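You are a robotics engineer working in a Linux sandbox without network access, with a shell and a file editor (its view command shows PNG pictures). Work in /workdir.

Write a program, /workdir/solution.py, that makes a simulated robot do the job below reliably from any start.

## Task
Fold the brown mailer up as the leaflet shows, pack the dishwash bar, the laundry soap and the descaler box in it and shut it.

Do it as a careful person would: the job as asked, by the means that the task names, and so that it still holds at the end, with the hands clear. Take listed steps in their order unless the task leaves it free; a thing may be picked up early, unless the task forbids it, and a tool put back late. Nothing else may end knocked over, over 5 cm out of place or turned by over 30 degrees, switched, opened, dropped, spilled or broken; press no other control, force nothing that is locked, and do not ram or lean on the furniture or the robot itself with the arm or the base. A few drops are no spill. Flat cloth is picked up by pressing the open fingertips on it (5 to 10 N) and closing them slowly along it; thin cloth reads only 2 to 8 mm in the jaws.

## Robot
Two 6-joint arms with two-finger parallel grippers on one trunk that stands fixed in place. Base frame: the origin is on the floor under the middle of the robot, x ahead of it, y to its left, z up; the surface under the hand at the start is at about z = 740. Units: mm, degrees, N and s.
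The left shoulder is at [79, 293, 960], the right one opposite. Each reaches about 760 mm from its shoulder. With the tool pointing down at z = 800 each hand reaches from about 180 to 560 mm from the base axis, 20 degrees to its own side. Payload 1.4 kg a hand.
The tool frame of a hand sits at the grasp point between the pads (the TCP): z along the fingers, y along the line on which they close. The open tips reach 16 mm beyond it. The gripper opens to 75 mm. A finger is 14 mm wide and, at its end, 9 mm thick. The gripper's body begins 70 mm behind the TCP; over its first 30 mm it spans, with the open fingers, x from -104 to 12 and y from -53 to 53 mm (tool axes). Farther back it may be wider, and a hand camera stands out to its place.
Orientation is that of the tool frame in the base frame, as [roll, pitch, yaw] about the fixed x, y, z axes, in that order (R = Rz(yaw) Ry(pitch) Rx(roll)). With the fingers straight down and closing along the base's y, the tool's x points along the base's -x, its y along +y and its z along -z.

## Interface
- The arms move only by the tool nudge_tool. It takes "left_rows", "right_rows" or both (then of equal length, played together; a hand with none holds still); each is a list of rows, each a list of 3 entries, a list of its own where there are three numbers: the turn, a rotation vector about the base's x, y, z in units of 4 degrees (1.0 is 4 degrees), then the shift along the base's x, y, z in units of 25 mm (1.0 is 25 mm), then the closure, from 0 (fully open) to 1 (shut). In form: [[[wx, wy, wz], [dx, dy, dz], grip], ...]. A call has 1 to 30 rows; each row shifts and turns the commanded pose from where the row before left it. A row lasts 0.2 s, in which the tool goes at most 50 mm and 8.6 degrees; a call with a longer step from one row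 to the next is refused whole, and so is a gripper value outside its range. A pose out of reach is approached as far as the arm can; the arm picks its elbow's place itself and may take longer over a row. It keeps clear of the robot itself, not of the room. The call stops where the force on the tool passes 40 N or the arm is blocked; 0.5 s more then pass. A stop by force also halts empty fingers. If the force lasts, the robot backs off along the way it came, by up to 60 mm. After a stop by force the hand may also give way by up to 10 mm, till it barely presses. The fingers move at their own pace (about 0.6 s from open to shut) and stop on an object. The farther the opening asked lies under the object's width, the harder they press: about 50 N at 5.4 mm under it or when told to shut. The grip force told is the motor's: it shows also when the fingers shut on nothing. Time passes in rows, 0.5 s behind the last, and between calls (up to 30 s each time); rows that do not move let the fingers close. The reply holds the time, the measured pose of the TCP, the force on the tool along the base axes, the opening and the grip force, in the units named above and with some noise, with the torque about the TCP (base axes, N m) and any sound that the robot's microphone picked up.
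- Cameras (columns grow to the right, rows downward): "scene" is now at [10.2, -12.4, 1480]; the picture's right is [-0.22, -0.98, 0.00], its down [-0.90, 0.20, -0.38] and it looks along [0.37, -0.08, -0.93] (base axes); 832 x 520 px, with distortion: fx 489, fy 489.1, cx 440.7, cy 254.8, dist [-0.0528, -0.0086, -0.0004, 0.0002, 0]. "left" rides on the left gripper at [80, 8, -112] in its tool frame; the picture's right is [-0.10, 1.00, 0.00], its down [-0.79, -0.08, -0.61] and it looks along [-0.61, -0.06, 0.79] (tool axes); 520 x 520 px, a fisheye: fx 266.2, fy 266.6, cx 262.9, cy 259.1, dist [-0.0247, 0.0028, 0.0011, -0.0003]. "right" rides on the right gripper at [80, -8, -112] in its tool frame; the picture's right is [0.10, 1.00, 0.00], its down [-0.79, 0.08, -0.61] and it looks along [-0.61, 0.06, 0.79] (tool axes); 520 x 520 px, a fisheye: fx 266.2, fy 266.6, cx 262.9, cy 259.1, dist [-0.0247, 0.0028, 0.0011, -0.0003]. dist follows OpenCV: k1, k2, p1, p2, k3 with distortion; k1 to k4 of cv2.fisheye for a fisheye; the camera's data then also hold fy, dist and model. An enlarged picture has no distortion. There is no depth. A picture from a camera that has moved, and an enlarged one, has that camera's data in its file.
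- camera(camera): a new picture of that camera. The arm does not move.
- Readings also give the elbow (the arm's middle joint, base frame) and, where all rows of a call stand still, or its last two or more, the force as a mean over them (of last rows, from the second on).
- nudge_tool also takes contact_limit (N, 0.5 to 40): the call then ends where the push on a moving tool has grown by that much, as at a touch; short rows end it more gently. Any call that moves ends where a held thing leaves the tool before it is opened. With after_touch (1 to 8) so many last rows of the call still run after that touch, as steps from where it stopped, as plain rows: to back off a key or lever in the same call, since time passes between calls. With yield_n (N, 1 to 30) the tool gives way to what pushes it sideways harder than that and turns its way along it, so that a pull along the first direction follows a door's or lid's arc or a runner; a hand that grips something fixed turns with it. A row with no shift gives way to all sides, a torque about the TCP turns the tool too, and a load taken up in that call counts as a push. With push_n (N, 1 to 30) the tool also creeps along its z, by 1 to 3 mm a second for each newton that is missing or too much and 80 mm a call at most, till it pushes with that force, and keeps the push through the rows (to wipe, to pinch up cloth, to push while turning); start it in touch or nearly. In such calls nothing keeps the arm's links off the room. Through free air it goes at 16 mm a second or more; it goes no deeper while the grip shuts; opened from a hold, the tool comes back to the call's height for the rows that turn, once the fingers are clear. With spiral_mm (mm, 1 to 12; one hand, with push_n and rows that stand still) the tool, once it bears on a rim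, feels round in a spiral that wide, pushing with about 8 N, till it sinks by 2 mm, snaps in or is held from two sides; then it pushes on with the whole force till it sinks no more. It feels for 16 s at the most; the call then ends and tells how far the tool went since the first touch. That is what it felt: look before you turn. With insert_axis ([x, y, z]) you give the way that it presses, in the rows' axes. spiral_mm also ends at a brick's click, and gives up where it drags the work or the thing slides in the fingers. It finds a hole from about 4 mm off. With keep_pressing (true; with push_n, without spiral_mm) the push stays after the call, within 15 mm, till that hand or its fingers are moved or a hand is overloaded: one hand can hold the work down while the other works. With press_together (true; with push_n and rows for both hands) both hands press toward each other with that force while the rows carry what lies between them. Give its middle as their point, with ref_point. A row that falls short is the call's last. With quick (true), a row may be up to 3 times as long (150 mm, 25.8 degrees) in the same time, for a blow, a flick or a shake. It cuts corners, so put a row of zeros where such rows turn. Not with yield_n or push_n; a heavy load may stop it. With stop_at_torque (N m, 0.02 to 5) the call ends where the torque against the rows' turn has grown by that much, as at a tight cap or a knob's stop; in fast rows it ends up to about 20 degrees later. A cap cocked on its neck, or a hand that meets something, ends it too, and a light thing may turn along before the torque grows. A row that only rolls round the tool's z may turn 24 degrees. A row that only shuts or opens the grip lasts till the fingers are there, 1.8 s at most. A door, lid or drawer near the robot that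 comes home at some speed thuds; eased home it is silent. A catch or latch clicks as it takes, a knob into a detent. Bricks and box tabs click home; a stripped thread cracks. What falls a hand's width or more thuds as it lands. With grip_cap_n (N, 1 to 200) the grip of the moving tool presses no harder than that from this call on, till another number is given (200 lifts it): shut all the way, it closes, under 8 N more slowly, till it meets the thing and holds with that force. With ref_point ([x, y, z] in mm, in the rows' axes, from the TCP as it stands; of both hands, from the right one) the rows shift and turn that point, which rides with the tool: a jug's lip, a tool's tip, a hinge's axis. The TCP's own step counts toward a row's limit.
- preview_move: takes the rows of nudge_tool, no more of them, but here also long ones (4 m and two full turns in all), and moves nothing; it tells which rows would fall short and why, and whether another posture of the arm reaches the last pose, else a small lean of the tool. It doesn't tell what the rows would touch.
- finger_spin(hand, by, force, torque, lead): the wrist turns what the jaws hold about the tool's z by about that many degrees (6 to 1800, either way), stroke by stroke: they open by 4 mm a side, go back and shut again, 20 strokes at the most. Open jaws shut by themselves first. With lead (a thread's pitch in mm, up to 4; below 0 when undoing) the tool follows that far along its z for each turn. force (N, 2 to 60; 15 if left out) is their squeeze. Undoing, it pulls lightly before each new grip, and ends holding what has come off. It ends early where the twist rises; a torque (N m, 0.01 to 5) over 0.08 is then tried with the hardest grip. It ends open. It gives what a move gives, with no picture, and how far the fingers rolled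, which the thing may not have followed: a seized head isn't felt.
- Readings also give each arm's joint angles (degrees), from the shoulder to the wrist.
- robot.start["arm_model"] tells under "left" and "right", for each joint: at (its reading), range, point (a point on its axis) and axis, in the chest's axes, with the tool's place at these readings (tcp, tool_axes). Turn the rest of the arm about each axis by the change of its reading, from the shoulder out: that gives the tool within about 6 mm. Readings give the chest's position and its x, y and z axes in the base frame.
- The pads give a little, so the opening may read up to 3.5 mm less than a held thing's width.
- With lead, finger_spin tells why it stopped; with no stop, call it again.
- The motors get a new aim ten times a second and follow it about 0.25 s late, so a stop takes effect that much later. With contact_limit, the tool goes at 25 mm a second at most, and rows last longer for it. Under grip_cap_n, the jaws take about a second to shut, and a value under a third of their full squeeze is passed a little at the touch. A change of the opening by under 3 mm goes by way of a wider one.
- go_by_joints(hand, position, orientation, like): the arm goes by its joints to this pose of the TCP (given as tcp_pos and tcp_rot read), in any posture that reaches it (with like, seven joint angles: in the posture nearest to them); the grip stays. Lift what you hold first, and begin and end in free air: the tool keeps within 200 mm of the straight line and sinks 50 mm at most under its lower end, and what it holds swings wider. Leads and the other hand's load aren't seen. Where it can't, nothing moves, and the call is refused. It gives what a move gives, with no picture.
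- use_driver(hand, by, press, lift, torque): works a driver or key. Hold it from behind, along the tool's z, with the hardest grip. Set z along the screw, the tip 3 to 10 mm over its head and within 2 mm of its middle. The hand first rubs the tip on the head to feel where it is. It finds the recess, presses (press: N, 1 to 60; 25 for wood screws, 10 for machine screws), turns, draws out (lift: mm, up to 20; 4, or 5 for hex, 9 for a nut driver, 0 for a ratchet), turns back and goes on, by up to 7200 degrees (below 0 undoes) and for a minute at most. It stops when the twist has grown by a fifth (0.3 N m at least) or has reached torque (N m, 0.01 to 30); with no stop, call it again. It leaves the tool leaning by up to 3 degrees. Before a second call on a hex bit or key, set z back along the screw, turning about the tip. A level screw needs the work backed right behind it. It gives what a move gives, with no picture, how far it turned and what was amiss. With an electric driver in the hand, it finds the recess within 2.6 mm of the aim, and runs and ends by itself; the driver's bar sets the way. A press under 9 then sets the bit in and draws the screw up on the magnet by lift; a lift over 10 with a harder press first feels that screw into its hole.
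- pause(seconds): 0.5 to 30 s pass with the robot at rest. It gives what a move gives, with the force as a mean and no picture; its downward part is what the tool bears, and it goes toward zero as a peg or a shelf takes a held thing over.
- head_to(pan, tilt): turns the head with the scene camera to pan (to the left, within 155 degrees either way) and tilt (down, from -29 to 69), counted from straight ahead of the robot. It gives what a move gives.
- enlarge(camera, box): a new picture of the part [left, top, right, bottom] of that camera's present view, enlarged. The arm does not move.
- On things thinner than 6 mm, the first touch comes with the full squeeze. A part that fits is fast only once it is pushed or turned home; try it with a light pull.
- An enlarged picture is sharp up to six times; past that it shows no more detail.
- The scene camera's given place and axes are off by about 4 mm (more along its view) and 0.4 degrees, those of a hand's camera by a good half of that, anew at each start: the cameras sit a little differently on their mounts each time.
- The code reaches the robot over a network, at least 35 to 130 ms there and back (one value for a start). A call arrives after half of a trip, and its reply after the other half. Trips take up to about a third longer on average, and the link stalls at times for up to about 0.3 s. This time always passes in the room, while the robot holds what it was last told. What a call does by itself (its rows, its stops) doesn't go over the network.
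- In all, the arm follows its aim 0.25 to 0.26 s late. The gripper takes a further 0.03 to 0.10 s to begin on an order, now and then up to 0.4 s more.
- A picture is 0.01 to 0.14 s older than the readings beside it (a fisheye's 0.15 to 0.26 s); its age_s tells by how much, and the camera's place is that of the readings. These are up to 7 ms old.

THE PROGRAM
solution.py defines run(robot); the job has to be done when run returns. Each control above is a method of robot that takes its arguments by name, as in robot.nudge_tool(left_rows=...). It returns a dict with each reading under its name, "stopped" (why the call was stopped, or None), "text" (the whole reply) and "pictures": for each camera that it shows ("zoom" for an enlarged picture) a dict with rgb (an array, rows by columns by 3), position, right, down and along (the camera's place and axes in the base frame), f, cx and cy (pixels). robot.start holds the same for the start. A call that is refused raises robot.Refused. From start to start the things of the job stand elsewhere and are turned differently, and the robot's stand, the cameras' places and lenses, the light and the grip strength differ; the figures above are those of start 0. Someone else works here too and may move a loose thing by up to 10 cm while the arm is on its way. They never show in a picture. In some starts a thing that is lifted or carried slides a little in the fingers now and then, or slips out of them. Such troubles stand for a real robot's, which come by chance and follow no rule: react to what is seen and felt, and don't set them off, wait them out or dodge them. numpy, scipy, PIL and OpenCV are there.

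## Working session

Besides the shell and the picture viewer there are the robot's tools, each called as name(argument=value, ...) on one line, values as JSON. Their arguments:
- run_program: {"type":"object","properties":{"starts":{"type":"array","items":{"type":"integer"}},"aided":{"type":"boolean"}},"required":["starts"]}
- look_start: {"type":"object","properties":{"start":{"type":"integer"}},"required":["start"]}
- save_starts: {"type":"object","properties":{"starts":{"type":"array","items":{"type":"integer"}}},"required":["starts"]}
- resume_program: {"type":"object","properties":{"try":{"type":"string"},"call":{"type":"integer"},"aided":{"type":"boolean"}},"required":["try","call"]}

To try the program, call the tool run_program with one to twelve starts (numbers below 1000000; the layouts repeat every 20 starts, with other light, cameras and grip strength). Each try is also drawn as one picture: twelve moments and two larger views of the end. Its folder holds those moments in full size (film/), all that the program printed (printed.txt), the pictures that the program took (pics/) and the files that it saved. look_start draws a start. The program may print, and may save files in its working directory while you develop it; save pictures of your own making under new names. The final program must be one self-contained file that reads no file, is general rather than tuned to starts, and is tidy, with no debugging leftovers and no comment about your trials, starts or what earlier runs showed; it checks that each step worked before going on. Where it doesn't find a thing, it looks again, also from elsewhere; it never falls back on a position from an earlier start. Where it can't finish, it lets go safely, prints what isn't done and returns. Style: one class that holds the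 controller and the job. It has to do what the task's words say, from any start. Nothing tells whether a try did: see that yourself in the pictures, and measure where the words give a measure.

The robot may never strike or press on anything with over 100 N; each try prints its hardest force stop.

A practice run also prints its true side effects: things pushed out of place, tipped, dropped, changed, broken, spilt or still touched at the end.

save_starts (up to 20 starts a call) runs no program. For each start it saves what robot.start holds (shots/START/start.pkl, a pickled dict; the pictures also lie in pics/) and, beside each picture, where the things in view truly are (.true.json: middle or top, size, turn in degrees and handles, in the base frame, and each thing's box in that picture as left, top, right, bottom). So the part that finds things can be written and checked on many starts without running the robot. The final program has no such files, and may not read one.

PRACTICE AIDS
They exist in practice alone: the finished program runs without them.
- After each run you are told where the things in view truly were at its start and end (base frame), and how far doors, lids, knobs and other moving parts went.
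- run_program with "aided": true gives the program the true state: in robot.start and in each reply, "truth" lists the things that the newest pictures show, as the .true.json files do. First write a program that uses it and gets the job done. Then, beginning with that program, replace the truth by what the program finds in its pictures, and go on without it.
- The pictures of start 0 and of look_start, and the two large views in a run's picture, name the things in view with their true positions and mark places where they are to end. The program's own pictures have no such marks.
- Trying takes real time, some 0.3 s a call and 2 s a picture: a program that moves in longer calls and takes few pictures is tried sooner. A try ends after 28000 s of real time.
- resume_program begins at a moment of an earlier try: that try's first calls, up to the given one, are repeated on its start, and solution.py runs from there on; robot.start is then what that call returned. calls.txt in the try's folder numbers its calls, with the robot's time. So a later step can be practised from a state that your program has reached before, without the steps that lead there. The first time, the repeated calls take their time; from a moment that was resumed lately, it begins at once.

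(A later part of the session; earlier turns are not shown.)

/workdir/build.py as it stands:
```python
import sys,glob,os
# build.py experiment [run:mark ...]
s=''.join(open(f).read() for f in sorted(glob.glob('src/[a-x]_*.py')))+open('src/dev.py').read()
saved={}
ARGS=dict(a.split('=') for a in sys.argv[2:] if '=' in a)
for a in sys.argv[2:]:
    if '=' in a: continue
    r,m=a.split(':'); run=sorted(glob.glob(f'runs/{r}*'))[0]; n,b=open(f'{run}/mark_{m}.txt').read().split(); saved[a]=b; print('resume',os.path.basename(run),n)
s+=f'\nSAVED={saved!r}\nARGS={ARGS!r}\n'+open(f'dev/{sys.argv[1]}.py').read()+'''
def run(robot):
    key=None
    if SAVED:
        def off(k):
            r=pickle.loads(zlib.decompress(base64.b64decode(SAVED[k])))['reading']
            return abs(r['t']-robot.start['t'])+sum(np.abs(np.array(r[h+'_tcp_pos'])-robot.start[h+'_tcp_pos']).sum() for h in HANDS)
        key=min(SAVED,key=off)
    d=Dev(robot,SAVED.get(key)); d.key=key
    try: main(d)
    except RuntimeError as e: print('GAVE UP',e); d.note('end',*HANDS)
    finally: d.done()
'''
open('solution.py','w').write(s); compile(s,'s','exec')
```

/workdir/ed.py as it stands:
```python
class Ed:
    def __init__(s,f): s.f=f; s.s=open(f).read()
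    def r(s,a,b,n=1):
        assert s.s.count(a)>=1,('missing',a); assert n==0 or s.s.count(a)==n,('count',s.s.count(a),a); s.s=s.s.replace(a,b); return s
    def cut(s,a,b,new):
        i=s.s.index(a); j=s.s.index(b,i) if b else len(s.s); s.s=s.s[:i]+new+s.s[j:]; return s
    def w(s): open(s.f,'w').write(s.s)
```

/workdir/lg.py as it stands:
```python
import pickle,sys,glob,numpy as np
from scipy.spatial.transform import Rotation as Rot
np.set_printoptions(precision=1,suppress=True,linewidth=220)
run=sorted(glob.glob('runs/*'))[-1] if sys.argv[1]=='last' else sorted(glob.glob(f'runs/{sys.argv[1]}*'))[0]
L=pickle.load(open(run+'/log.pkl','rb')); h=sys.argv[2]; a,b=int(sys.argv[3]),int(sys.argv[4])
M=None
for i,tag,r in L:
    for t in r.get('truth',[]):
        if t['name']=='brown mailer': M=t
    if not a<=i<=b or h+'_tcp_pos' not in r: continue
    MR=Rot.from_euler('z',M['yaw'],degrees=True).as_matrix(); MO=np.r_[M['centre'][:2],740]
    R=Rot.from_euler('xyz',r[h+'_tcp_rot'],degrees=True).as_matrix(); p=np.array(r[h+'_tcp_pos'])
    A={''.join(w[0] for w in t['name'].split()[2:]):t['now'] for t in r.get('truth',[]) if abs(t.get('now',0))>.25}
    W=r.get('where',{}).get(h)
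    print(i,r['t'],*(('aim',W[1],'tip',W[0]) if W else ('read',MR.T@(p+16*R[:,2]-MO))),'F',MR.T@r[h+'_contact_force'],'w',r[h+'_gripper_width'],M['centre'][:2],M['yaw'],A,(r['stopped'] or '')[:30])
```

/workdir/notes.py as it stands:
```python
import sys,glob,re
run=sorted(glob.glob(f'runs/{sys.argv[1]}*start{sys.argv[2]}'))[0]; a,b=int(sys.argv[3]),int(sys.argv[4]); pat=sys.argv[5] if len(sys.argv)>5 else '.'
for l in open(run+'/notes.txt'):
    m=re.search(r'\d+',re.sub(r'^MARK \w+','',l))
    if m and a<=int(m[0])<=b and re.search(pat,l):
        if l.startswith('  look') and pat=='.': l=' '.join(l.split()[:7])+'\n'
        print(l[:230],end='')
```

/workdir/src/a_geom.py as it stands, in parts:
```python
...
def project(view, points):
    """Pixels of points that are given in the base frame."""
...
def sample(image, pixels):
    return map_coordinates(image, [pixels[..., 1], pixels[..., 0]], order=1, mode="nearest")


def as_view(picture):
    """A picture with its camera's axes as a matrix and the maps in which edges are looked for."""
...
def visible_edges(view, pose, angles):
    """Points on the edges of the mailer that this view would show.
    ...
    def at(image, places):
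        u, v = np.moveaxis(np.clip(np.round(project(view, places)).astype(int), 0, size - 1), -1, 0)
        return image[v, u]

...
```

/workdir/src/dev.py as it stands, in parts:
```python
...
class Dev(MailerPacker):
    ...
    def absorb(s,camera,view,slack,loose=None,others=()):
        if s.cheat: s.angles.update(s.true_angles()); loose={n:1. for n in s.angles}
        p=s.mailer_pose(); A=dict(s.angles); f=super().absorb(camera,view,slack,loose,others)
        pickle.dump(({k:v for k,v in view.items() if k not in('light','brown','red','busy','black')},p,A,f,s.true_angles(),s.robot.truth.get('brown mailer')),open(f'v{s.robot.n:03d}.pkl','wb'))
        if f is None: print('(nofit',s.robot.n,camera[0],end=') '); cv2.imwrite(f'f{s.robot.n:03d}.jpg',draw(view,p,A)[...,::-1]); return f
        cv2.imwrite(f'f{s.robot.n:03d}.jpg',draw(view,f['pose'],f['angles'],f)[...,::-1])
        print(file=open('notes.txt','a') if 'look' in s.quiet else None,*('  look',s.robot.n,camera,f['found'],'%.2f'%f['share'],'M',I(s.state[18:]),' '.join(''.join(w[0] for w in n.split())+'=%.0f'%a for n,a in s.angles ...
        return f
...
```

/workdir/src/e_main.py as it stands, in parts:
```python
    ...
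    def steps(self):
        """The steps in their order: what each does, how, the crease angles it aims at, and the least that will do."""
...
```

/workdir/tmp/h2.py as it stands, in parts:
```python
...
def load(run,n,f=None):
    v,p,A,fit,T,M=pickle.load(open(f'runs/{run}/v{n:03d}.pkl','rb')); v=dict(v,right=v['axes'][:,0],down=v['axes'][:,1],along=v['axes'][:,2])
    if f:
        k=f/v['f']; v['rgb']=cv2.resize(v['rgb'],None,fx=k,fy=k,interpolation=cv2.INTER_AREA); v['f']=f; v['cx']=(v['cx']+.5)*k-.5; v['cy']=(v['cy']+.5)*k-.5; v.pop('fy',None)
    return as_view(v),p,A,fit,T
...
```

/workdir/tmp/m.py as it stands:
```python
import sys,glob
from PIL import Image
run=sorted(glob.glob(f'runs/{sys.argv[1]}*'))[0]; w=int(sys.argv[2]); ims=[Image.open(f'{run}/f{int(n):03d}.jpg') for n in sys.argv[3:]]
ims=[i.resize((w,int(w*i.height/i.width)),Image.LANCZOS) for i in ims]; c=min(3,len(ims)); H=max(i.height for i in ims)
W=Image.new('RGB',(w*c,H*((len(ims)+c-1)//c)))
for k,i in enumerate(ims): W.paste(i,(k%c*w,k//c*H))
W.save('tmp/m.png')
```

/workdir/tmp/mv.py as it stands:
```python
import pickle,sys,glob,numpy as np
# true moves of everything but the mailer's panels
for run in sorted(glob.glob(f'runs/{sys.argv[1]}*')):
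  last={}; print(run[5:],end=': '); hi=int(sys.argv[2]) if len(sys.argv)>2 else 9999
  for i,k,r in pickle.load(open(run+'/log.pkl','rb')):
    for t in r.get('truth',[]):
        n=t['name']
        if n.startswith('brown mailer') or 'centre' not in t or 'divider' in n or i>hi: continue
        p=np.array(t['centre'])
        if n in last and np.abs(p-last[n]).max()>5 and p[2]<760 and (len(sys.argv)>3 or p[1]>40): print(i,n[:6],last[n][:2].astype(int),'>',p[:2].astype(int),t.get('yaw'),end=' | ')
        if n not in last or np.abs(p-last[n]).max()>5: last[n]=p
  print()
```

```bash
cd /workdir && echo == 9; python3 notes.py 118 9 60 90 | cut -c1-170; echo == 10; python3 notes.py 118 10 122 224 '^(\d+ (floor|press|!)|STOP|insp)' | cut -c1-200; echo == 12;  python3 notes.py 118 12 25 175 '^(\d+ (floor|slide|carry|!)|STOP|insp|MARK)' | cut -c1-200; python3 tmp/mv.py 118 | cut -c1-300; python3 tmp/m.py 118_start12 600 172 173 165
```

```text
== 9
60 press 4.7 r:41,199,13 lag-5,-5,5 F2,2,8 w21.8 rlw=172
look 66 scene 332 0.90 M 329,-270,-60
MARK wr 66 rlw=93 M=(337,-265,-60,0)
look 69 right 195 0.84 M 329,-267,-60
73 press 5.2 r:50,180,0 lag8,1,10 F3,2,18 w0.0 M=(337,-264,-60,0)
73 ! the left hand does l:-189,101,149 lag-1,3,-1 F-2,0,0 w0.1 r:50,180,0 lag8,1,10 F3,2,18 w0.0 
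look 81 scene 331 0.90 M 328,-269,-60
look 84 right 186 0.83 M 331,-265,-60
89 press 3.7 r:52,180,-3 lag9,1,10 F3,1,16 w0.0 
89 ! the left hand does l:-188,97,149 lag0,0,-1 F-1,0,0 w0.1 r:52,180,-3 lag9,1,10 F3,1,16 w0.0 
== 10
142 press 2.6 l:-60,-85,2 lag5,6,9 F0,-2,22 w0.2 rlw=90 l=-66 M=(364,-87,-100,0)
STOP 143 stopped in row 8 (right hand): the held thing left the tool; the commanded pose is now the measured one
144 floor l:-62,-85,1 lag3,6,8 F-1,-1,26 w0.2 r:99,-30,200 lag0,1,1 F-2,2,1 w0.0 bw=71 low=1 rlw=86 l=-69
146 floor l:-62,-85,1 lag3,6,8 F0,-1,24 w0.2 r:99,48,168 lag0,1,0 F0,0,1 w0.0 
151 floor r:100,117,170 lag0,0,0 F0,0,-1 w29.8 bw=67 low=0 lbe=-6 rbe=-6 rlw=87 l=-68 tf=1
166 press 1.5 l:-63,-85,3 lag2,6,8 F0,1,23 w0.2 rlw=90 M=(365,-89,-101,0)
167 floor l:-62,-92,4 lag3,-1,10 F-1,-5,22 w0.2 r:101,-6,202 lag0,22,3 F0,10,-12 w2.0 bw=60 low=2 fw=47 lfe=2 rlw=85 l=-76 M=(325,-89,-108,49)
169 floor l:-63,-88,3 lag2,2,8 F0,-1,23 w0.2 r:103,48,166 lag3,-1,-2 F2,-1,-2 w2.0 bw=56 low=3 fw=39 lfe=4 rlw=90 l=-79 M=(342,-89,-103,39)
174 floor r:98,117,168 lag-1,0,-2 F-1,-1,-1 w30.2 bw=69 low=1 fw=24 lfe=1 l=-70 M=(363,-92,-101,0)
189 press 3.1 l:-60,-87,2 lag5,4,9 F0,-1,22 w0.3 low=0 fw=0 M=(364,-92,-101,0)
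190 floor l:-59,-93,4 lag5,-2,12 F-1,-6,22 w0.2 r:99,-7,199 lag2,23,3 F1,11,-13 w2.0 bw=61 low=2 fw=47 lfe=2 row=1 rlw=86 l=-76 M=(325,-92,-108,49)
192 floor l:-61,-89,2 lag4,1,9 F1,-1,22 w0.2 r:100,48,164 lag3,1,-2 F2,-2,-3 w1.7 bw=58 low=3 fw=39 lfe=4 rlw=91 l=-79 M=(343,-91,-103,39)
197 floor r:98,115,169 lag1,-2,-1 F0,-1,0 w29.8 bw=69 low=1 fw=24 lfe=1 row=0 rlw=90 l=-70 M=(365,-93,-101,0)
212 press 2.1 l:-63,-85,2 lag2,6,9 F0,0,22 w0.3 low=0 fw=0 M=(364,-95,-101,0)
213 floor l:-63,-92,4 lag2,-2,11 F0,-6,22 w0.2 r:100,-10,198 lag2,22,3 F1,11,-10 w1.9 bw=62 low=2 fw=46 lfe=2 row=1 rlw=85 l=-76 M=(324,-94,-109,48)
215 floor l:-64,-88,2 lag0,2,9 F1,-3,22 w0.2 r:102,44,164 lag4,0,-1 F-1,0,-2 w1.9 bw=58 low=3 fw=39 lfe=4 row=0 rlw=90 l=-79 M=(341,-93,-104,39)
220 floor r:97,116,168 lag0,-1,-1 F0,-3,-2 w29.9 bw=69 low=1 fw=22 lwt=1 lfe=1 l=-69 M=(362,-95,-101,0)
== 12
MARK ready 25 M=(376,-54,-97,0)
32 slide l:-106,17,3 lag2,30,5 F-3,5,10 w0.0 r:145,113,4 lag-2,-16,7 F-1,-3,9 w0.1 M=(353,-89,-82,0)
33 slide l:-86,-24,3 lag5,31,5 F-1,7,8 w0.0 r:146,114,4 lag1,-13,7 F0,0,9 w0.1 M=(341,-105,-75,0)
34 slide l:-85,-29,3 lag7,30,5 F-1,6,8 w0.0 r:144,114,4 lag1,-12,7 F0,0,10 w0.1 M=(339,-107,-75,0)
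44 slide l:-127,52,3 lag5,18,5 F0,8,12 w0.0 r:134,98,1 lag1,-4,6 F-1,-4,8 w0.1 M=(327,-124,-68,0)
45 slide l:-123,26,3 lag8,20,4 F0,7,12 w0.0 r:132,97,1 lag1,-4,6 F0,3,9 w0.1 M=(319,-134,-64,0)
46 slide l:-123,23,3 lag10,21,4 F-1,7,13 w0.0 r:132,96,1 lag0,-5,6 F-1,-2,9 w0.1 M=(318,-135,-63,0)
MARK wr 77 rlw=94 M=(318,-135,-63,0)
MARK wl 104 rlw=94 llw=93 M=(318,-135,-64,0)
MARK z 133 bw=73 l=-69 rbe=-6 rlw=89 lbe=-6 llw=92 M=(306,-140,-64,0)
139 carry r:99,111,75 lag2,-2,3 F0,-2,0 w1.9 bw=71 l=-68 rlw=90 M=(354,-79,-99,0)
154 floor l:-59,-93,5 lag5,-2,12 F-2,-6,23 w0.0 r:101,-15,205 lag2,21,7 F0,13,-11 w1.8 fw=47 lfe=3 bw=58 l=-71 rlw=85 low=2 M=(311,-81,-108,50)
156 floor l:-60,-88,3 lag4,3,10 F1,-3,22 w0.0 r:102,40,171 lag4,-1,2 F2,-2,-3 w1.7 fw=41 bw=55 l=-76 rlw=91 M=(331,-79,-102,41)
161 floor r:95,112,171 lag0,-2,2 F1,-2,-1 w29.8 fw=24 lfe=1 bw=70 l=-68 rlw=89 low=1 M=(352,-80,-100,0)
173 ! the mailer is not  l:-60,-83,84 lag0,0,1 F-2,-2,0 w0.0 r:98,116,73 lag0,-1,3 F-1,0,0 w1.6 rlw=90 low=0
118_start10: 
118_start11: 
118_start12: 33 dishwa [590 147] > [581 158] 5.0 | 33 laundr [572 230] > [568 241] 9.0 | 33 descal [555 313] > [555 326] 12.0 | 85 pickin [572 230] > [567 243] 8.0 | 
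118_start14: 655 descal [346 190] > [356 188] 108.0 | 656 descal [356 188] > [378 188] 108.0 | 
118_start3: 
118_start9: 
```

View /workdir/tmp/m.png

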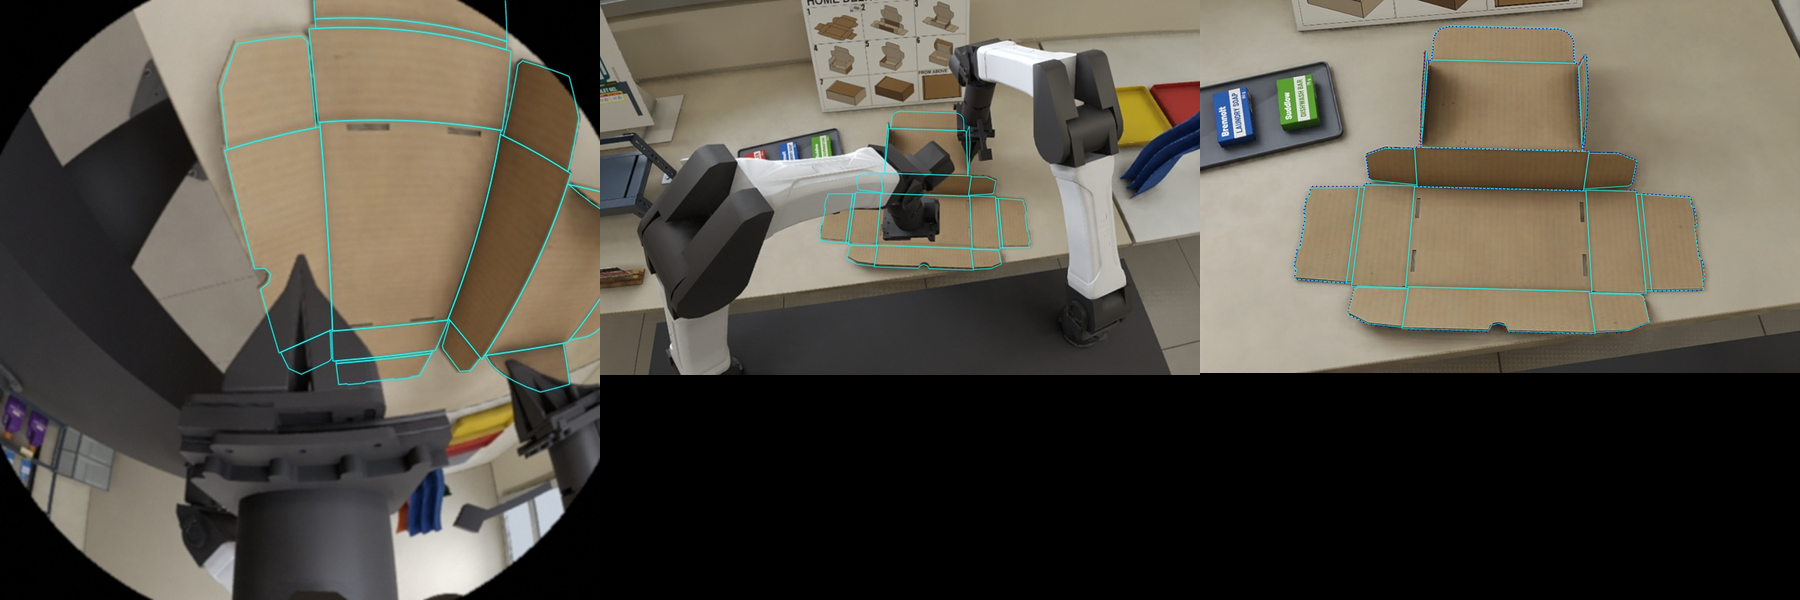

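```bash
cd /workdir && cat tmp/h2.py; cat > tmp/c1.py <<'E'
import pickle,sys,glob,numpy as np
exec(open('src/a_geom.py').read())
np.set_printoptions(precision=2,suppress=True,linewidth=200)
for fn in sys.argv[1:]:
    v,p,A,f,T,M=pickle.load(open(fn,'rb')); w=as_view(v); w['position']=v['position']; w['axes']=v['axes']
    pose=f['pose'] if f else p
    P,N,names,free=visible_edges(w,pose,f['angles'] if f else A); px=project(w,P)
    i=sample(w['brown'],px-7*N); o=sample(w['brown'],px+7*N); li=sample(w['light'],px-7*N); lo=sample(w['light'],px+7*N); r=sample(w['red'],px-7*N)
    print(fn,f and (f['found'],round(f['share'],2)))
    for n in np.unique(names):
        k=(names==n)&free
        if k.sum()>4: print('  ',n,k.sum(),'brown in/out %.2f %.2f light %.0f %.0f red %.2f'%tuple(np.median(x[k]) for x in(i,o,li,lo,r)))
E
python3 tmp/c1.py runs/118_start12/v172.pkl runs/118_start12/v149.pkl runs/118_start12/v173.pkl 2>&1 | head -60; ls runs/118_start12/v1[45]*
```

```text
import sys; sys.path.insert(0,'/workdir')
from plan import *
def load(run,n,f=None):
    v,p,A,fit,T,M=pickle.load(open(f'runs/{run}/v{n:03d}.pkl','rb')); v=dict(v,right=v['axes'][:,0],down=v['axes'][:,1],along=v['axes'][:,2])
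    if f:
        k=f/v['f']; v['rgb']=cv2.resize(v['rgb'],None,fx=k,fy=k,interpolation=cv2.INTER_AREA); v['f']=f; v['cx']=(v['cx']+.5)*k-.5; v['cy']=(v['cy']+.5)*k-.5; v.pop('fy',None)
    return as_view(v),p,A,fit,T
for run,n,truth in (('114_start1',548,'shut'),('114_start1',584,'shut'),('113_start3',621,'shut'),('113_start0',623,'22'),('113_start3',579,'77'),('114_start1',516,'50'),('114_start4',414,'open'),('114_start0',393,'open')):
  for f in (None,850):
    v,p,A,fit,T=load(run,n,f); out=[]
    B={**T,'back':89,'front':86}
    for lid,tuck in ((91,89),(75,95),(50,75),(22,70)) if truth!='open' else ((-69,0),):
        r=max((fit_outline(v,fit['pose'],{**B,'lid':lid,'tuck':tuck},v['position'],np.diag([8,8,5,.5,.5,1.5])**2,{'lid':7.,'tuck':7.,'front':3.,'back':3.},R) for R in((12,8,5,3,3,3),(36,26,18,12,8,5,3,3))),key=lambda f:f['found']*f['share'])
        out.append('%d: %d %.2f'%(r['angles']['lid'],r['found'],r['share']))
    print(run,n,truth,round(v['f']),out)
runs/118_start12/v172.pkl None
   front 47 brown in/out 0.35 0.16 light 144 126 red 0.13
   left back ear 21 brown in/out 0.71 0.12 light 81 10 red 0.28
   left front ear 21 brown in/out 0.33 0.17 light 155 153 red 0.12
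   left inner 6 brown in/out 0.39 -0.00 light 92 4 red 0.16
   left outer 5 brown in/out 0.39 0.25 light 137 150 red 0.16
   left wing 5 brown in/out 0.55 0.18 light 68 156 red 0.24
   lid 10 brown in/out 0.52 0.19 light 96 155 red 0.22
   right back ear 21 brown in/out 0.70 0.21 light 85 152 red 0.28
   right front ear 21 brown in/out 0.02 0.01 light 48 59 red 0.03
   right inner 46 brown in/out 0.31 0.08 light 106 113 red 0.14
   right outer 5 brown in/out 0.47 0.22 light 116 98 red 0.20
   right wing 36 brown in/out 0.40 0.19 light 76 145 red 0.17
   tuck 9 brown in/out 0.46 0.27 light 126 146 red 0.19
runs/118_start12/v149.pkl (246, np.float64(0.7))
   front 49 brown in/out 0.39 0.14 light 141 158 red 0.15
   left back ear 21 brown in/out 0.70 0.13 light 80 10 red 0.28
   left front ear 21 brown in/out 0.35 0.13 light 146 179 red 0.13
   left inner 6 brown in/out 0.37 0.10 light 75 4 red 0.15
   left outer 5 brown in/out 0.39 0.14 light 139 172 red 0.15
   left wing 5 brown in/out 0.56 0.17 light 96 158 red 0.23
   lid 10 brown in/out 0.51 0.19 light 97 156 red 0.21
   right back ear 21 brown in/out 0.70 0.21 light 83 154 red 0.28
   right front ear 21 brown in/out 0.03 0.03 light 60 59 red 0.04
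   right inner 46 brown in/out 0.12 0.02 light 88 83 red 0.08
   right outer 5 brown in/out 0.46 0.24 light 117 116 red 0.19
   right wing 36 brown in/out 0.42 0.19 light 79 136 red 0.19
   tuck 10 brown in/out 0.45 0.27 light 125 147 red 0.19
runs/118_start12/v173.pkl None
   front 46 brown in/out 0.38 0.29 light 138 100 red 0.14
   left back ear 21 brown in/out 0.04 0.04 light 179 176 red 0.01
   left front ear 21 brown in/out 0.33 0.12 light 147 169 red 0.11
   left inner 46 brown in/out 0.23 0.09 light 138 158 red 0.08
   left wing 25 brown in/out 0.02 0.08 light 69 160 red 0.02
   lid 38 brown in/out 0.43 0.16 light 74 156 red 0.18
   right back ear 21 brown in/out 0.70 0.26 light 79 119 red 0.27
   right front ear 21 brown in/out 0.41 0.23 light 132 85 red 0.15
   right inner 46 brown in/out 0.43 0.18 light 132 159 red 0.16
   right wing 26 brown in/out 0.33 0.24 light 51 45 red 0.14
   tuck 56 brown in/out 0.41 0.21 light 127 115 red 0.15
runs/118_start12/v142.pkl
runs/118_start12/v145.pkl
runs/118_start12/v149.pkl
```

```bash
cd /workdir && python3 notes.py 118 14 66 130 '^(\d+ (lift|press|!)|STOP|insp|MARK)' | cut -c1-170; python3 notes.py 118 14 300 320 '^(\d+ (lift|press|!)|STOP|insp|MARK)' | cut -c1-170;  python3 lg.py 118_start14 left 75 92 | cut -c1-190
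```

```text
MARK wr 66 rlw=92 M=(319,-125,-64,0)
73 press 3.7 r:49,179,1 lag4,7,10 F3,2,16 w0.0 
78 lift sq l:-107,204,3 lag-45,-14,-6 F-10,1,3 w75.0 M=(319,-126,-65,0)
79 lift l:-103,206,19 lag-45,-10,-11 F-9,0,-1 w75.0 llw=15 M=(320,-125,-65,0)
81 lift sq l:-105,205,3 lag-43,-13,-5 F-13,-2,2 w75.0 llw=1
82 lift l:-100,205,24 lag-45,-11,-11 F-11,-1,0 w75.0 llw=23
84 lift sq l:-104,205,3 lag-42,-13,-5 F-12,-1,4 w75.0 llw=6
85 lift l:-98,204,25 lag-43,-12,-9 F-9,-1,1 w75.0 llw=29
87 press 4.7 l:-43,204,14 lag5,-2,6 F-3,-1,8 w21.9 
inspect 93 seen/true {'left wing': (79, 95)}
114 press 3.3 r:49,179,1 lag4,7,11 F2,-2,15 w0.0 M=(318,-121,-61,0)
119 lift sq l:-78,209,9 lag-18,-9,-1 F-5,-1,4 w74.9 
120 lift l:-59,215,28 lag-2,-2,-3 F-1,0,-1 w74.9 llw=95 M=(318,-120,-61,0)
127 lift sq l:-64,219,11 lag-6,1,1 F0,1,1 w74.9 
128 lift l:-57,219,31 lag-2,2,1 F-1,-1,-2 w74.9 llw=98
301 lift sq l:-78,209,10 lag-26,-12,-5 F-4,-1,5 w74.5 llw=95
302 lift l:-55,217,31 lag-8,-2,-5 F-1,0,-2 w74.5 llw=105
309 lift sq l:-71,211,10 lag-23,-10,-3 F-3,1,6 w74.5 llw=95
310 lift l:-54,217,28 lag-9,-2,-6 F-1,0,-1 w74.5 llw=109 M=(318,-117,-62,0)
311 ! the left wing coul l:-108,204,48 lag1,-1,-2 F-2,-1,-1 w74.5 r:48,177,1 lag4,5,10 F3,1,17 w0.0 llw=95
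MARK wl 320 rlw=92 llw=95 M=(318,-117,-62,0)
76 105.0 aim [-119.5  205.     9. ] tip [-120.2  204.3    9.3] F [1.7 1.  0. ] w 75.0 [319.0, -125.0] -64.0 {'rlw': 92.4} 
77 105.8 aim [-119.5  205.    -2. ] tip [-120.   203.3    1.7] F [-4.  -1.7  6.6] w 74.9 [319.0, -125.0] -64.0 {'rlw': 92.4} 
78 108.1 aim [-62.  217.9   8.6] tip [-107.2  203.7    3. ] F [-9.8  1.   3.3] w 75.0 [319.0, -126.0] -65.0 {'rlw': 92.4} 
79 109.3 aim [-57.8 216.4  29.7] tip [-102.8  206.5   18.6] F [-9.4  0.1 -0.7] w 75.0 [320.0, -125.0] -65.0 {'llw': 15.4, 'rlw': 92.3} 
80 110.6 aim [-119.5  205.    20.7] tip [-119.1  202.6   19.8] F [-2.4 -2.3 -0.4] w 75.0 [320.0, -125.0] -65.0 {'llw': 1.5, 'rlw': 92.3} 
81 113.3 aim [-62.  217.9   8.6] tip [-104.9  204.6    3.3] F [-12.7  -2.4   2.2] w 75.0 [320.0, -125.0] -65.0 {'llw': 1.3, 'rlw': 92.3} 
82 114.5 aim [-55.6 216.3  34.7] tip [-100.4  204.9   23.9] F [-11.3  -1.1   0.1] w 75.0 [320.0, -125.0] -65.0 {'llw': 22.9, 'rlw': 92.3} 
83 116.0 aim [-119.5  205.    25.7] tip [-117.7  202.7   24.4] F [-2.5 -1.9  0.6] w 75.0 [320.0, -125.0] -65.0 {'llw': 5.9, 'rlw': 92.3} 
84 118.9 aim [-62.  217.9   8.6] tip [-104.2  204.5    3.2] F [-11.6  -1.2   3.5] w 75.0 [320.0, -125.0] -65.0 {'llw': 5.8, 'rlw': 92.3} 
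85 120.2 aim [-55.6 216.3  34.7] tip [-98.1 204.5  25.3] F [-8.6 -1.3  1.1] w 75.0 [320.0, -125.0] -65.0 {'llw': 29.3, 'rlw': 92.3} 
86 123.1 aim [-48.  205.4  12.4] tip [-43.1 203.8  14.8] F [-3.1 -2.5  3.7] w 21.9 [321.0, -125.0] -65.0 {'llw': 172.0, 'rlw': 92.3} 
87 124.8 read [-45.9 202.8  15.2] F [-2.7 -1.5  7.6] w 21.9 [321.0, -125.0] -65.0 {'llw': 172.0, 'rlw': 92.3} 
88 126.6 aim [-127.   205.    86.5] tip [-124.7  204.1   85.8] F [ 2.3  2.1 -0.5] w 22.1 [321.0, -125.0] -65.0 {'rlw': 92.3, 'llw': 94.6} 
89 127.7 aim [-124.7  204.1  150. ] tip [-125.9  203.   148.1] F [-1.7 -2.9 -1.2] w 22.1 [321.0, -125.0] -65.0 {'rlw': 92.3, 'llw': 94.6} 
90 129.2 aim [-124.7  204.1  150. ] tip [-125.8  203.1  148.3] F [-0.   0.2 -0.7] w 22.1 [320.0, -125.0] -65.0 {'llw': 94.6, 'rlw': 92.3} 
91 132.2 aim [-571.5  219.2  242.8] tip [-570.7  216.4  243.1] F [-0.   3.3  0.6] w 22.1 [320.0, -125.0] -65.0 {} 
```

```bash
cd /workdir && cat > tmp/sh.py <<'E'
import glob,sys,re,collections
rows=[]
for run in sorted(sum((glob.glob(f'runs/{r}*') for r in sys.argv[2:]),[])):
    L=open(run+'/notes.txt').read().split('\n'); pend=[]
    for l in L:
        m=re.match(r'\s+look (\d+) (\w+) (\d+) ([\d.]+)',l)
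        if m: pend.append((run[5:],int(m[1]),m[2],int(m[3]),float(m[4])))
        if l.startswith('MARK'): rows+=[p+(l.split()[1],) for p in pend]; pend=[]
    rows+=[p+('?',) for p in pend]
print(len(rows))
by=collections.defaultdict(list)
for r in rows: by[r[5],r[2]].append(r)
for k,v in by.items():
    v.sort(key=lambda r:r[4]); lo=[r for r in v if r[4]<float(sys.argv[1])]
    if lo: print(k,len(v),'median %.2f'%v[len(v)//2][4],[(r[0].replace('_start',':'),r[1],r[3],r[4]) for r in lo[:4]],len(lo))
E
python3 tmp/sh.py 0.72 114 117 118
```

```text
892
('wr', 'right') 68 median 0.97 [('117:19', 28, 111, 0.67)] 1
('wr', 'scene') 18 median 0.81 [('114:4', 75, 272, 0.69), ('114:4', 77, 272, 0.69)] 2
('z', 'scene') 17 median 0.81 [('114:4', 133, 378, 0.68), ('114:4', 131, 387, 0.7)] 2
('start', 'left') 15 median 0.76 [('114:4', 158, 245, 0.67), ('117:19', 164, 243, 0.71)] 2
('front', 'left') 14 median 0.90 [('114:4', 180, 181, 0.62), ('117:6', 174, 183, 0.66), ('118:11', 160, 199, 0.71)] 3
('lfe', 'left') 13 median 0.74 [('118:11', 206, 281, 0.7), ('114:1', 189, 292, 0.71)] 2
('rbe', 'right') 11 median 0.74 [('114:4', 287, 210, 0.59), ('114:0', 261, 238, 0.7), ('118:14', 485, 250, 0.7)] 3
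('right', 'left') 11 median 0.84 [('114:4', 326, 432, 0.67)] 1
('right', 'right') 11 median 0.74 [('114:4', 332, 461, 0.71), ('118:14', 530, 476, 0.71)] 2
('second', 'scene') 18 median 0.72 [('114:4', 378, 415, 0.59), ('114:4', 377, 413, 0.62), ('114:4', 379, 416, 0.62), ('117:5', 343, 413, 0.67)] 8
('left', 'left') 11 median 0.76 [('114:0', 368, 382, 0.68), ('118:3', 367, 418, 0.71)] 2
('left', 'scene') 13 median 0.75 [('114:4', 413, 415, 0.61), ('114:4', 412, 413, 0.63), ('114:4', 414, 414, 0.64)] 3
('packed', 'scene') 11 median 0.75 [('114:1', 449, 448, 0.7)] 1
('tuck', 'right') 15 median 0.87 [('117:7', 478, 260, 0.69)] 1
('?', 'left') 20 median 0.84 [('114:1', 589, 270, 0.57), ('114:1', 553, 263, 0.63), ('117:19', 549, 287, 0.7), ('117:19', 566, 282, 0.7)] 6
('?', 'scene') 47 median 0.77 [('114:4', 583, 389, 0.58), ('114:4', 501, 391, 0.59), ('114:4', 625, 392, 0.59), ('114:1', 586, 282, 0.6)] 21
('wl', 'right') 10 median 0.90 [('118:14', 110, 176, 0.7), ('118:14', 252, 183, 0.7)] 2
('z', 'left') 5 median 0.77 [('118:14', 323, 138, 0.71)] 1
```

```bash
cd /workdir && python3 tmp/m.py 114_start4 650 287 378 180 133 413 158
```

```text
(no output)
```

View /workdir/tmp/m.png

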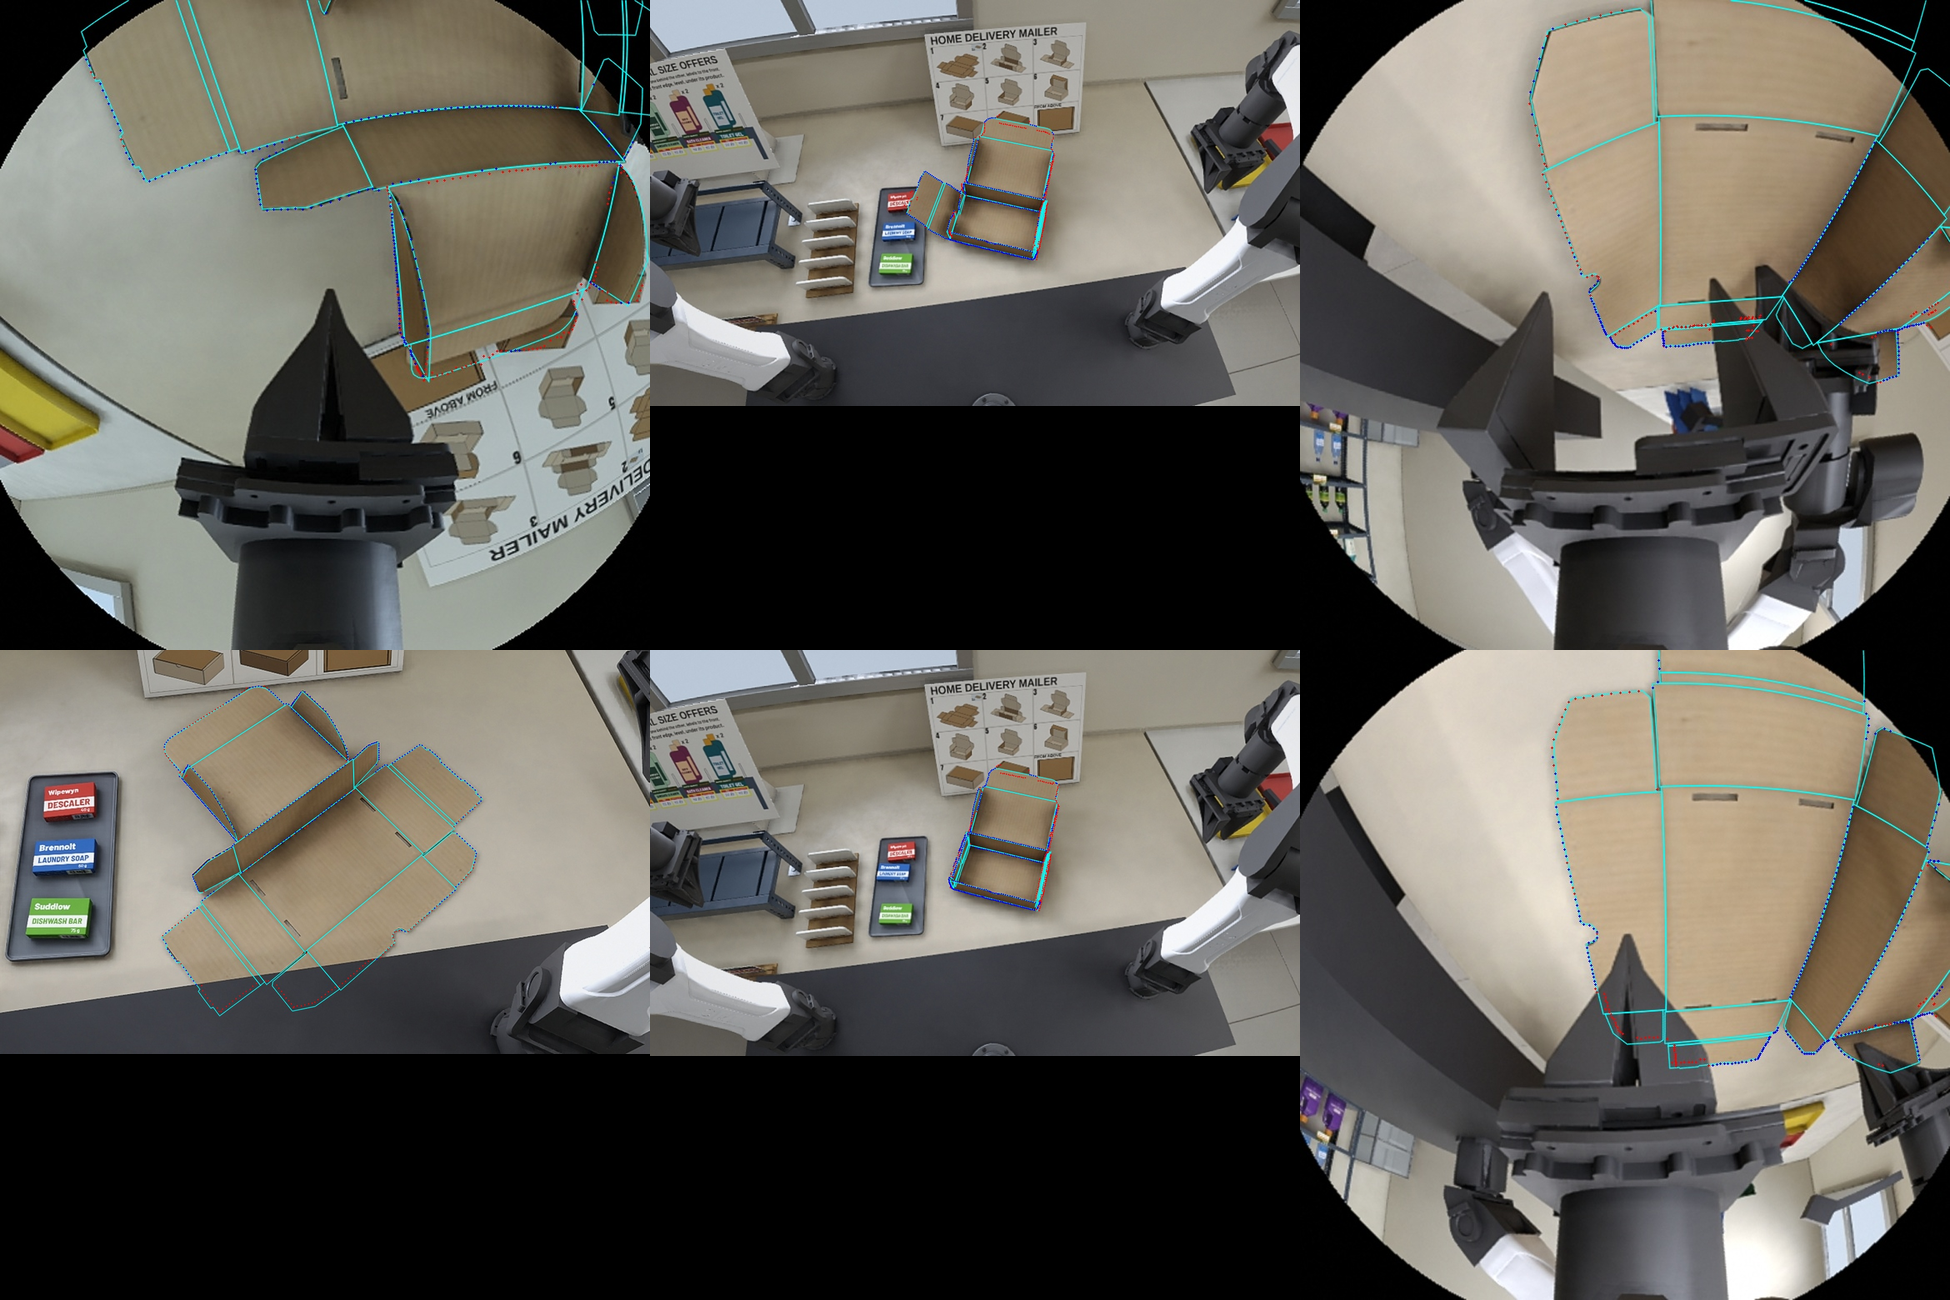

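```bash
cd /workdir && cp src/a_geom.py tmp/a_old.py && cat > tmp/e.py <<'E'
from ed import Ed
e=Ed('src/a_geom.py')
e.r('''    view["black"] = 1.0 * ((view["light"] < 0.3 * np.percentile(view["light"], 80)) & (view["brown"] < 0.5))
''','''    shade = view["light"] / np.percentile(view["light"], 80)
    view["black"] = 1.0 * ((shade < 0.3) & (view["brown"] < 0.5))
    view["grey"] = 1.0 * ((shade < 0.62) & (view["brown"] < 0.17))
''')
e.r('''    return steps[at[best]] + (share.sum(1) - 4.5) / 2, drop[row[:, 0], best] > 0.13''',
'''    least = np.clip(0.24 * inside[:, 0], 0.075, 0.13)
    return steps[at[best]] + (share.sum(1) - 4.5) / 2, drop[row[:, 0], best] > least''')
e.r('''        lit = sample(view["black"], pixels + 4 * normals) + sample(view["black"], pixels - 4 * normals) < 0.5
''','''        lit = sum(sample(view[key], pixels + off * normals) for key, off in (("black", 4), ("black", -4), ("grey", -4))) < 0.5
''')
e.w()
E
PYTHONPATH=. python3 tmp/e.py; sed -i "s/'light','brown','red','busy','black')/'light','brown','red','busy','black','grey')/" src/dev.py
cat > tmp/ev.py <<'E'
import os; os.environ['OMP_NUM_THREADS']=os.environ['OPENBLAS_NUM_THREADS']='1'
import pickle,sys,glob,random,numpy as np,multiprocessing as mp
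G={}
for k,f in (('old','tmp/a_old.py'),('new','src/a_geom.py')): G[k]={}; exec(open(f).read(),G[k])
def one(fn):
    v,p,A,fit,T,M=pickle.load(open(fn,'rb')); v=dict(v,right=v['axes'][:,0],down=v['axes'][:,1],along=v['axes'][:,2]); out={}
    rng=np.random.default_rng(abs(hash(fn[-12:]))%1000)
    ang=fit['angles'] if fit else A; pose=fit['pose'] if fit else p
    for k,g in G.items():
        w=g['as_view'](v); rng=np.random.default_rng(int(fn[-7:-4]))
        for tag,d in (('ok',2),('far',rng.uniform(25,100))):
            a=rng.uniform(0,6.3); q=(pose[0],pose[1]+d*np.array([np.cos(a),np.sin(a),0]))
            best=None
            for R in((12,8,5,3,3,3),(36,26,18,12,8,5,3,3)):
                f=g['fit_outline'](w,q,ang,v['pivot'],np.diag([6,6,3,.6,.6,1.6])**2,{n:2.5 for n,x in ang.items() if x and not(n[-3:] in('top','ner','ter') and x>80)},R)
                if best is None or f['found']*f['share']>best['found']*best['share']: best=f
                if f['share']>.85: break
            c=np.array([[0,0,30],[100,0,30],[-100,0,30],[0,60,30]])
            err=np.linalg.norm(c@best['pose'][0].T+best['pose'][1]-c@pose[0].T-pose[1],axis=1).max() if 'pose' in best else 99
            out[k,tag]=(best['found'],best['share'],err)
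    return fn,('scene' if 'read' not in v else 'hand'),out
if __name__=='__main__':
    F=sorted(sum((glob.glob(f'runs/{r}*/v*.pkl') for r in('114_start4','117','118')),[])); random.seed(1); F=random.sample(F,int(sys.argv[1]))+['runs/118_start12/v172.pkl','runs/118_start12/v173.pkl','runs/114_start4/v180.pkl','runs/114_start4/v287.pkl']
    R=mp.Pool(2).map(one,F,4); pickle.dump(R,open('tmp/ev.pkl','wb'))
    for cam in('scene','hand'):
        for k in G:
            ok=np.array([o[k,'ok'] for f,c,o in R if c==cam]); far=np.array([o[k,'far'] for f,c,o in R if c==cam]); bad=far[far[:,2]>10]
            print(cam,k,len(ok),'share pct',np.percentile(ok[:,1],[0,2,10,50]).round(2),'err',np.percentile(ok[:,2],[50,90,100]).round(1),'| wrong',len(bad),'top shares',np.sort(bad[:,1])[::-1][:10].round(2))
    for f,c,o in R[-4:]: print(f,{k:np.round(x,2).tolist() for k,x in o.items() if k[1]=='ok'})
E
time python3 tmp/ev.py 220
```

```text
scene old 66 share pct [0.45 0.6  0.67 0.81] err [0.6 2.1 4.6] | wrong 43 top shares [0.65 0.59 0.35 0.29 0.28 0.27 0.27 0.25 0.25 0.22]
scene new 66 share pct [0.67 0.67 0.71 0.87] err [0.6 1.6 4.4] | wrong 44 top shares [0.66 0.6  0.38 0.35 0.3  0.28 0.27 0.27 0.25 0.25]
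hand old 158 share pct [0.35 0.54 0.74 0.85] err [0.4 0.8 5.3] | wrong 100 top shares [0.55 0.37 0.36 0.34 0.34 0.31 0.27 0.26 0.25 0.25]
hand new 158 share pct [0.36 0.7  0.79 0.88] err [0.4 0.9 5.1] | wrong 104 top shares [0.56 0.44 0.39 0.37 0.35 0.35 0.31 0.31 0.27 0.26]
runs/118_start12/v172.pkl {('old', 'ok'): [204.0, 0.53, 2.83], ('new', 'ok'): [252.0, 0.93, 3.32]}
runs/118_start12/v173.pkl {('old', 'ok'): [190.0, 0.45, 4.58], ('new', 'ok'): [250.0, 0.67, 4.39]}
runs/114_start4/v180.pkl {('old', 'ok'): [182.0, 0.61, 0.08], ('new', 'ok'): [218.0, 0.86, 0.08]}
runs/114_start4/v287.pkl {('old', 'ok'): [225.0, 0.63, 0.52], ('new', 'ok'): [231.0, 0.65, 0.66]}
real	1m29.383s
user	2m54.502s
sys	0m0.964s
```

```bash
cd /workdir && cat coll.py; python3 build.py x1 118_start11:lbe last=rfe && python3 dry.py 35 | cut -c1-250; python3 - <<'E'
import pickle
L=pickle.load(open('/workdir/runs/118_start11/log.pkl','rb'))
for i,t,r in L:
    if i in(253,255): print(i,[l for l in r['text'].split('\n') if 'right' in l])
E
python3 notes.py 118 11 152 197 '^(\d+ (front|press|!)|STOP|insp|MARK)' | cut -c1-200
```

```text
import numpy as np
from scipy.spatial.transform import Rotation as Rot
J=[0,1,3,4,5,6]
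def turn(a,d): a=np.array(a,float); return Rot.from_rotvec(a/np.linalg.norm(a)*d,degrees=True).as_matrix()
def chain(model,q):
    R,t=np.eye(3),np.array([0,0,960.]); P=[];A=[]
    for i,a in zip(J,q):
        p,ax=np.array(model['point'][i]),model['axis'][i]; P.append(R@p+t); A.append(R@ax)
        r=turn(ax,a-model['at'][i]); R,t=R@r,t+R@(p-r@p)
    return P,A,R@np.array(model['tool_axes']).T,R@model['tcp']+t
def seg(a,b,r,name,n=None):
    n=n or max(2,int(np.linalg.norm(b-a)/8)+1); return [(a+(b-a)*f,r,name) for f in np.linspace(0,1,n)]
def hand_spheres(R,tip,w,h):
    T=lambda x,y,z: tip+R@np.array([x,y,-z]); S=[]
    S+=seg(T(-46,0,110),T(-46,0,200),29,'cyl')
    b=40+13*w/75
    for x in (-92,-70,-46,-22,0): S+=seg(T(x,-b+13,93),T(x,b-13,93),13,'body')
    sy=8 if h=='left' else -8
    S+=seg(T(84,sy,138),T(84,sy,138),20,'cam',1)+seg(T(-20,0,150),T(70,sy,148),9,'arm')
    for s in(-1,1):
        S+=seg(T(1,s*(w/2+2),3),T(0,s*(w/2+4),28),4,'fin')+seg(T(0,s*(w/2+4),28),T(-4,s*(w/2+12),68),8,'fin')+seg(T(-12,s*(w/2+3),18),T(-88,s*(w/2+12),72),6,'slant')
    return S
def spheres(model,q,w,h):
    P,A,R,p=chain(model,q); tip=p+16*R[:,2]; S=hand_spheres(R,tip,w,h)
    S+=seg(P[2],P[3],32,'fore')+seg(P[3]-A[3]*15,P[3]+A[3]*15,33,'j4')+seg(P[3],P[4],28,'l4')
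    u=(P[4]-P[5]); u=A[4]*np.sign(u@A[4]); S+=seg(P[4]-u*40,P[4]+u*12,31,'j5')
    return np.array([s[0] for s in S]),np.array([s[1] for s in S]),[s[2] for s in S]
def clearance(models,ql,qr,wl,wr):
    a,ra,na=spheres(models['left'],ql,wl,'left'); b,rb,nb=spheres(models['right'],qr,wr,'right')
    D=np.linalg.norm(a[:,None]-b[None],axis=2)-ra[:,None]-rb[None]; i,j=np.unravel_index(D.argmin(),D.shape)
    return round(D.min()),na[i],nb[j]
if __name__=='__main__':
    import pickle,glob
    M=pickle.load(open('shots/14/start.pkl','rb'))['arm_model']
    for f in sorted(glob.glob('runs/*/log.pkl')):
        L=pickle.load(open(f,'rb')); best=(999,)
        for e in L:
            i,r=e[0],e[-1]
            if not isinstance(r,dict) or 'left_joint angles' not in r: continue
            q=[np.array(r[h+'_joint angles'])[J] for h in('left','right')]
            if np.linalg.norm(np.array(r['left_tcp_pos'])-r['right_tcp_pos'])>330: continue
            c=clearance(M,*q,r['left_gripper_width'],r['right_gripper_width'])
            if 'meet the other' in r.get('text',''): print(f[5:16],i,'MEET',c)
            elif c<best: best=c+(i,)
        if best[0]<25: print(f[5:16],'free',best)
resume 118_start11 245
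dry 118_start11:lbe
253 ['right_tcp_pos: [202.1, -237.8, 855.0]', 'right_tcp_rot: [-177.0, -0.7, 106.9]', 'right_contact_force: [1.6, -0.9, -0.6]', 'right_moment: [-0.01, -0.03, 0.04]', 'right_gripper_width: 0.0', 'right_finger_force: 0.1', 'right_joint angles: [7.2, -16.1, 0.0, 148.0, 51.2, 89.8, 80.3]', 'right_elbow: [6.1, -307.4, 1214.1]', "right joints allow a turn about the tool's z of: [30.0, -70.0]"]
255 ['right_tcp_pos: [199.5, -234.9, 795.1]', 'right_tcp_rot: [-177.0, -0.7, 106.6]', 'right_contact_force: [-0.3, -0.3, 0.6]', 'right_moment: [0.0, 0.0, -0.02]', 'right_gripper_width: 0.0', 'right_finger_force: 0.1', 'right_joint angles: [8.4, -4.4, 0.0, 156.7, 30.9, 89.8, 81.8]', 'right_elbow: [60.4, -301.7, 1224.5]', "right hand out of reach, approached as far as the arm can: row 3 (row 3: the arm would meet the robot's body; short by 14.0 mm and 0.0 degrees)", "right joints allow a turn about the tool's z of: [20.0, -170.0]"]
MARK start 152 low=1 lbe=-5 bw=69 lfe=1 fw=25 llw=92 rbe=-5 l=-67 rlw=90 M=(349,-142,-101,0)
158 press 1.3 r:34,15,5 lag-12,17,6 F0,3,18 w0.0 low=0 fw=24
STOP 162 stopped in row 10 (right hand): the force on the tool passed its limit at 40 N (the readings are from after the stop); the commanded pose is now the measured one
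STOP 163 stopped in row 12 (right hand): the force on the tool passed its limit at 40 N (the readings are from after the stop); the commanded pose is now the measured one
STOP 164 stopped in row 5 (right hand): the force on the tool passed its limit at 40 N (the readings are from after the stop); the commanded pose is now the measured one
165 front l:-70,-19,37 lag-1,-11,-6 F-1,-6,3 w33.1 r:31,17,3 lag-11,17,5 F1,6,21 w0.0 bw=66 fw=100 M=(364,-143,-108,0)
166 press 12.5 l:-68,-11,30 lag1,-6,0 F-3,-9,12 w33.8 fw=124
183 press -0.6 r:36,14,6 lag-12,16,6 F-1,3,17 w0.0 fw=77 M=(361,-144,-109,0)
187 front l:-66,-13,46 lag2,-6,2 F-3,-7,7 w33.1 r:30,15,4 lag-13,16,6 F0,3,16 w0.0 lfe=-8 fw=139 rfe=-8
188 press 6.7 l:-66,-10,41 lag2,-5,4 F-2,-5,11 w33.1 lfe=-22 fw=145 rfe=-22
MARK front 197 lbe=-5 bw=66 lfe=-19 fw=89 llw=92 rfe=-19 rbe=-5 l=-67 rlw=90 M=(359,-144,-109,0)
```

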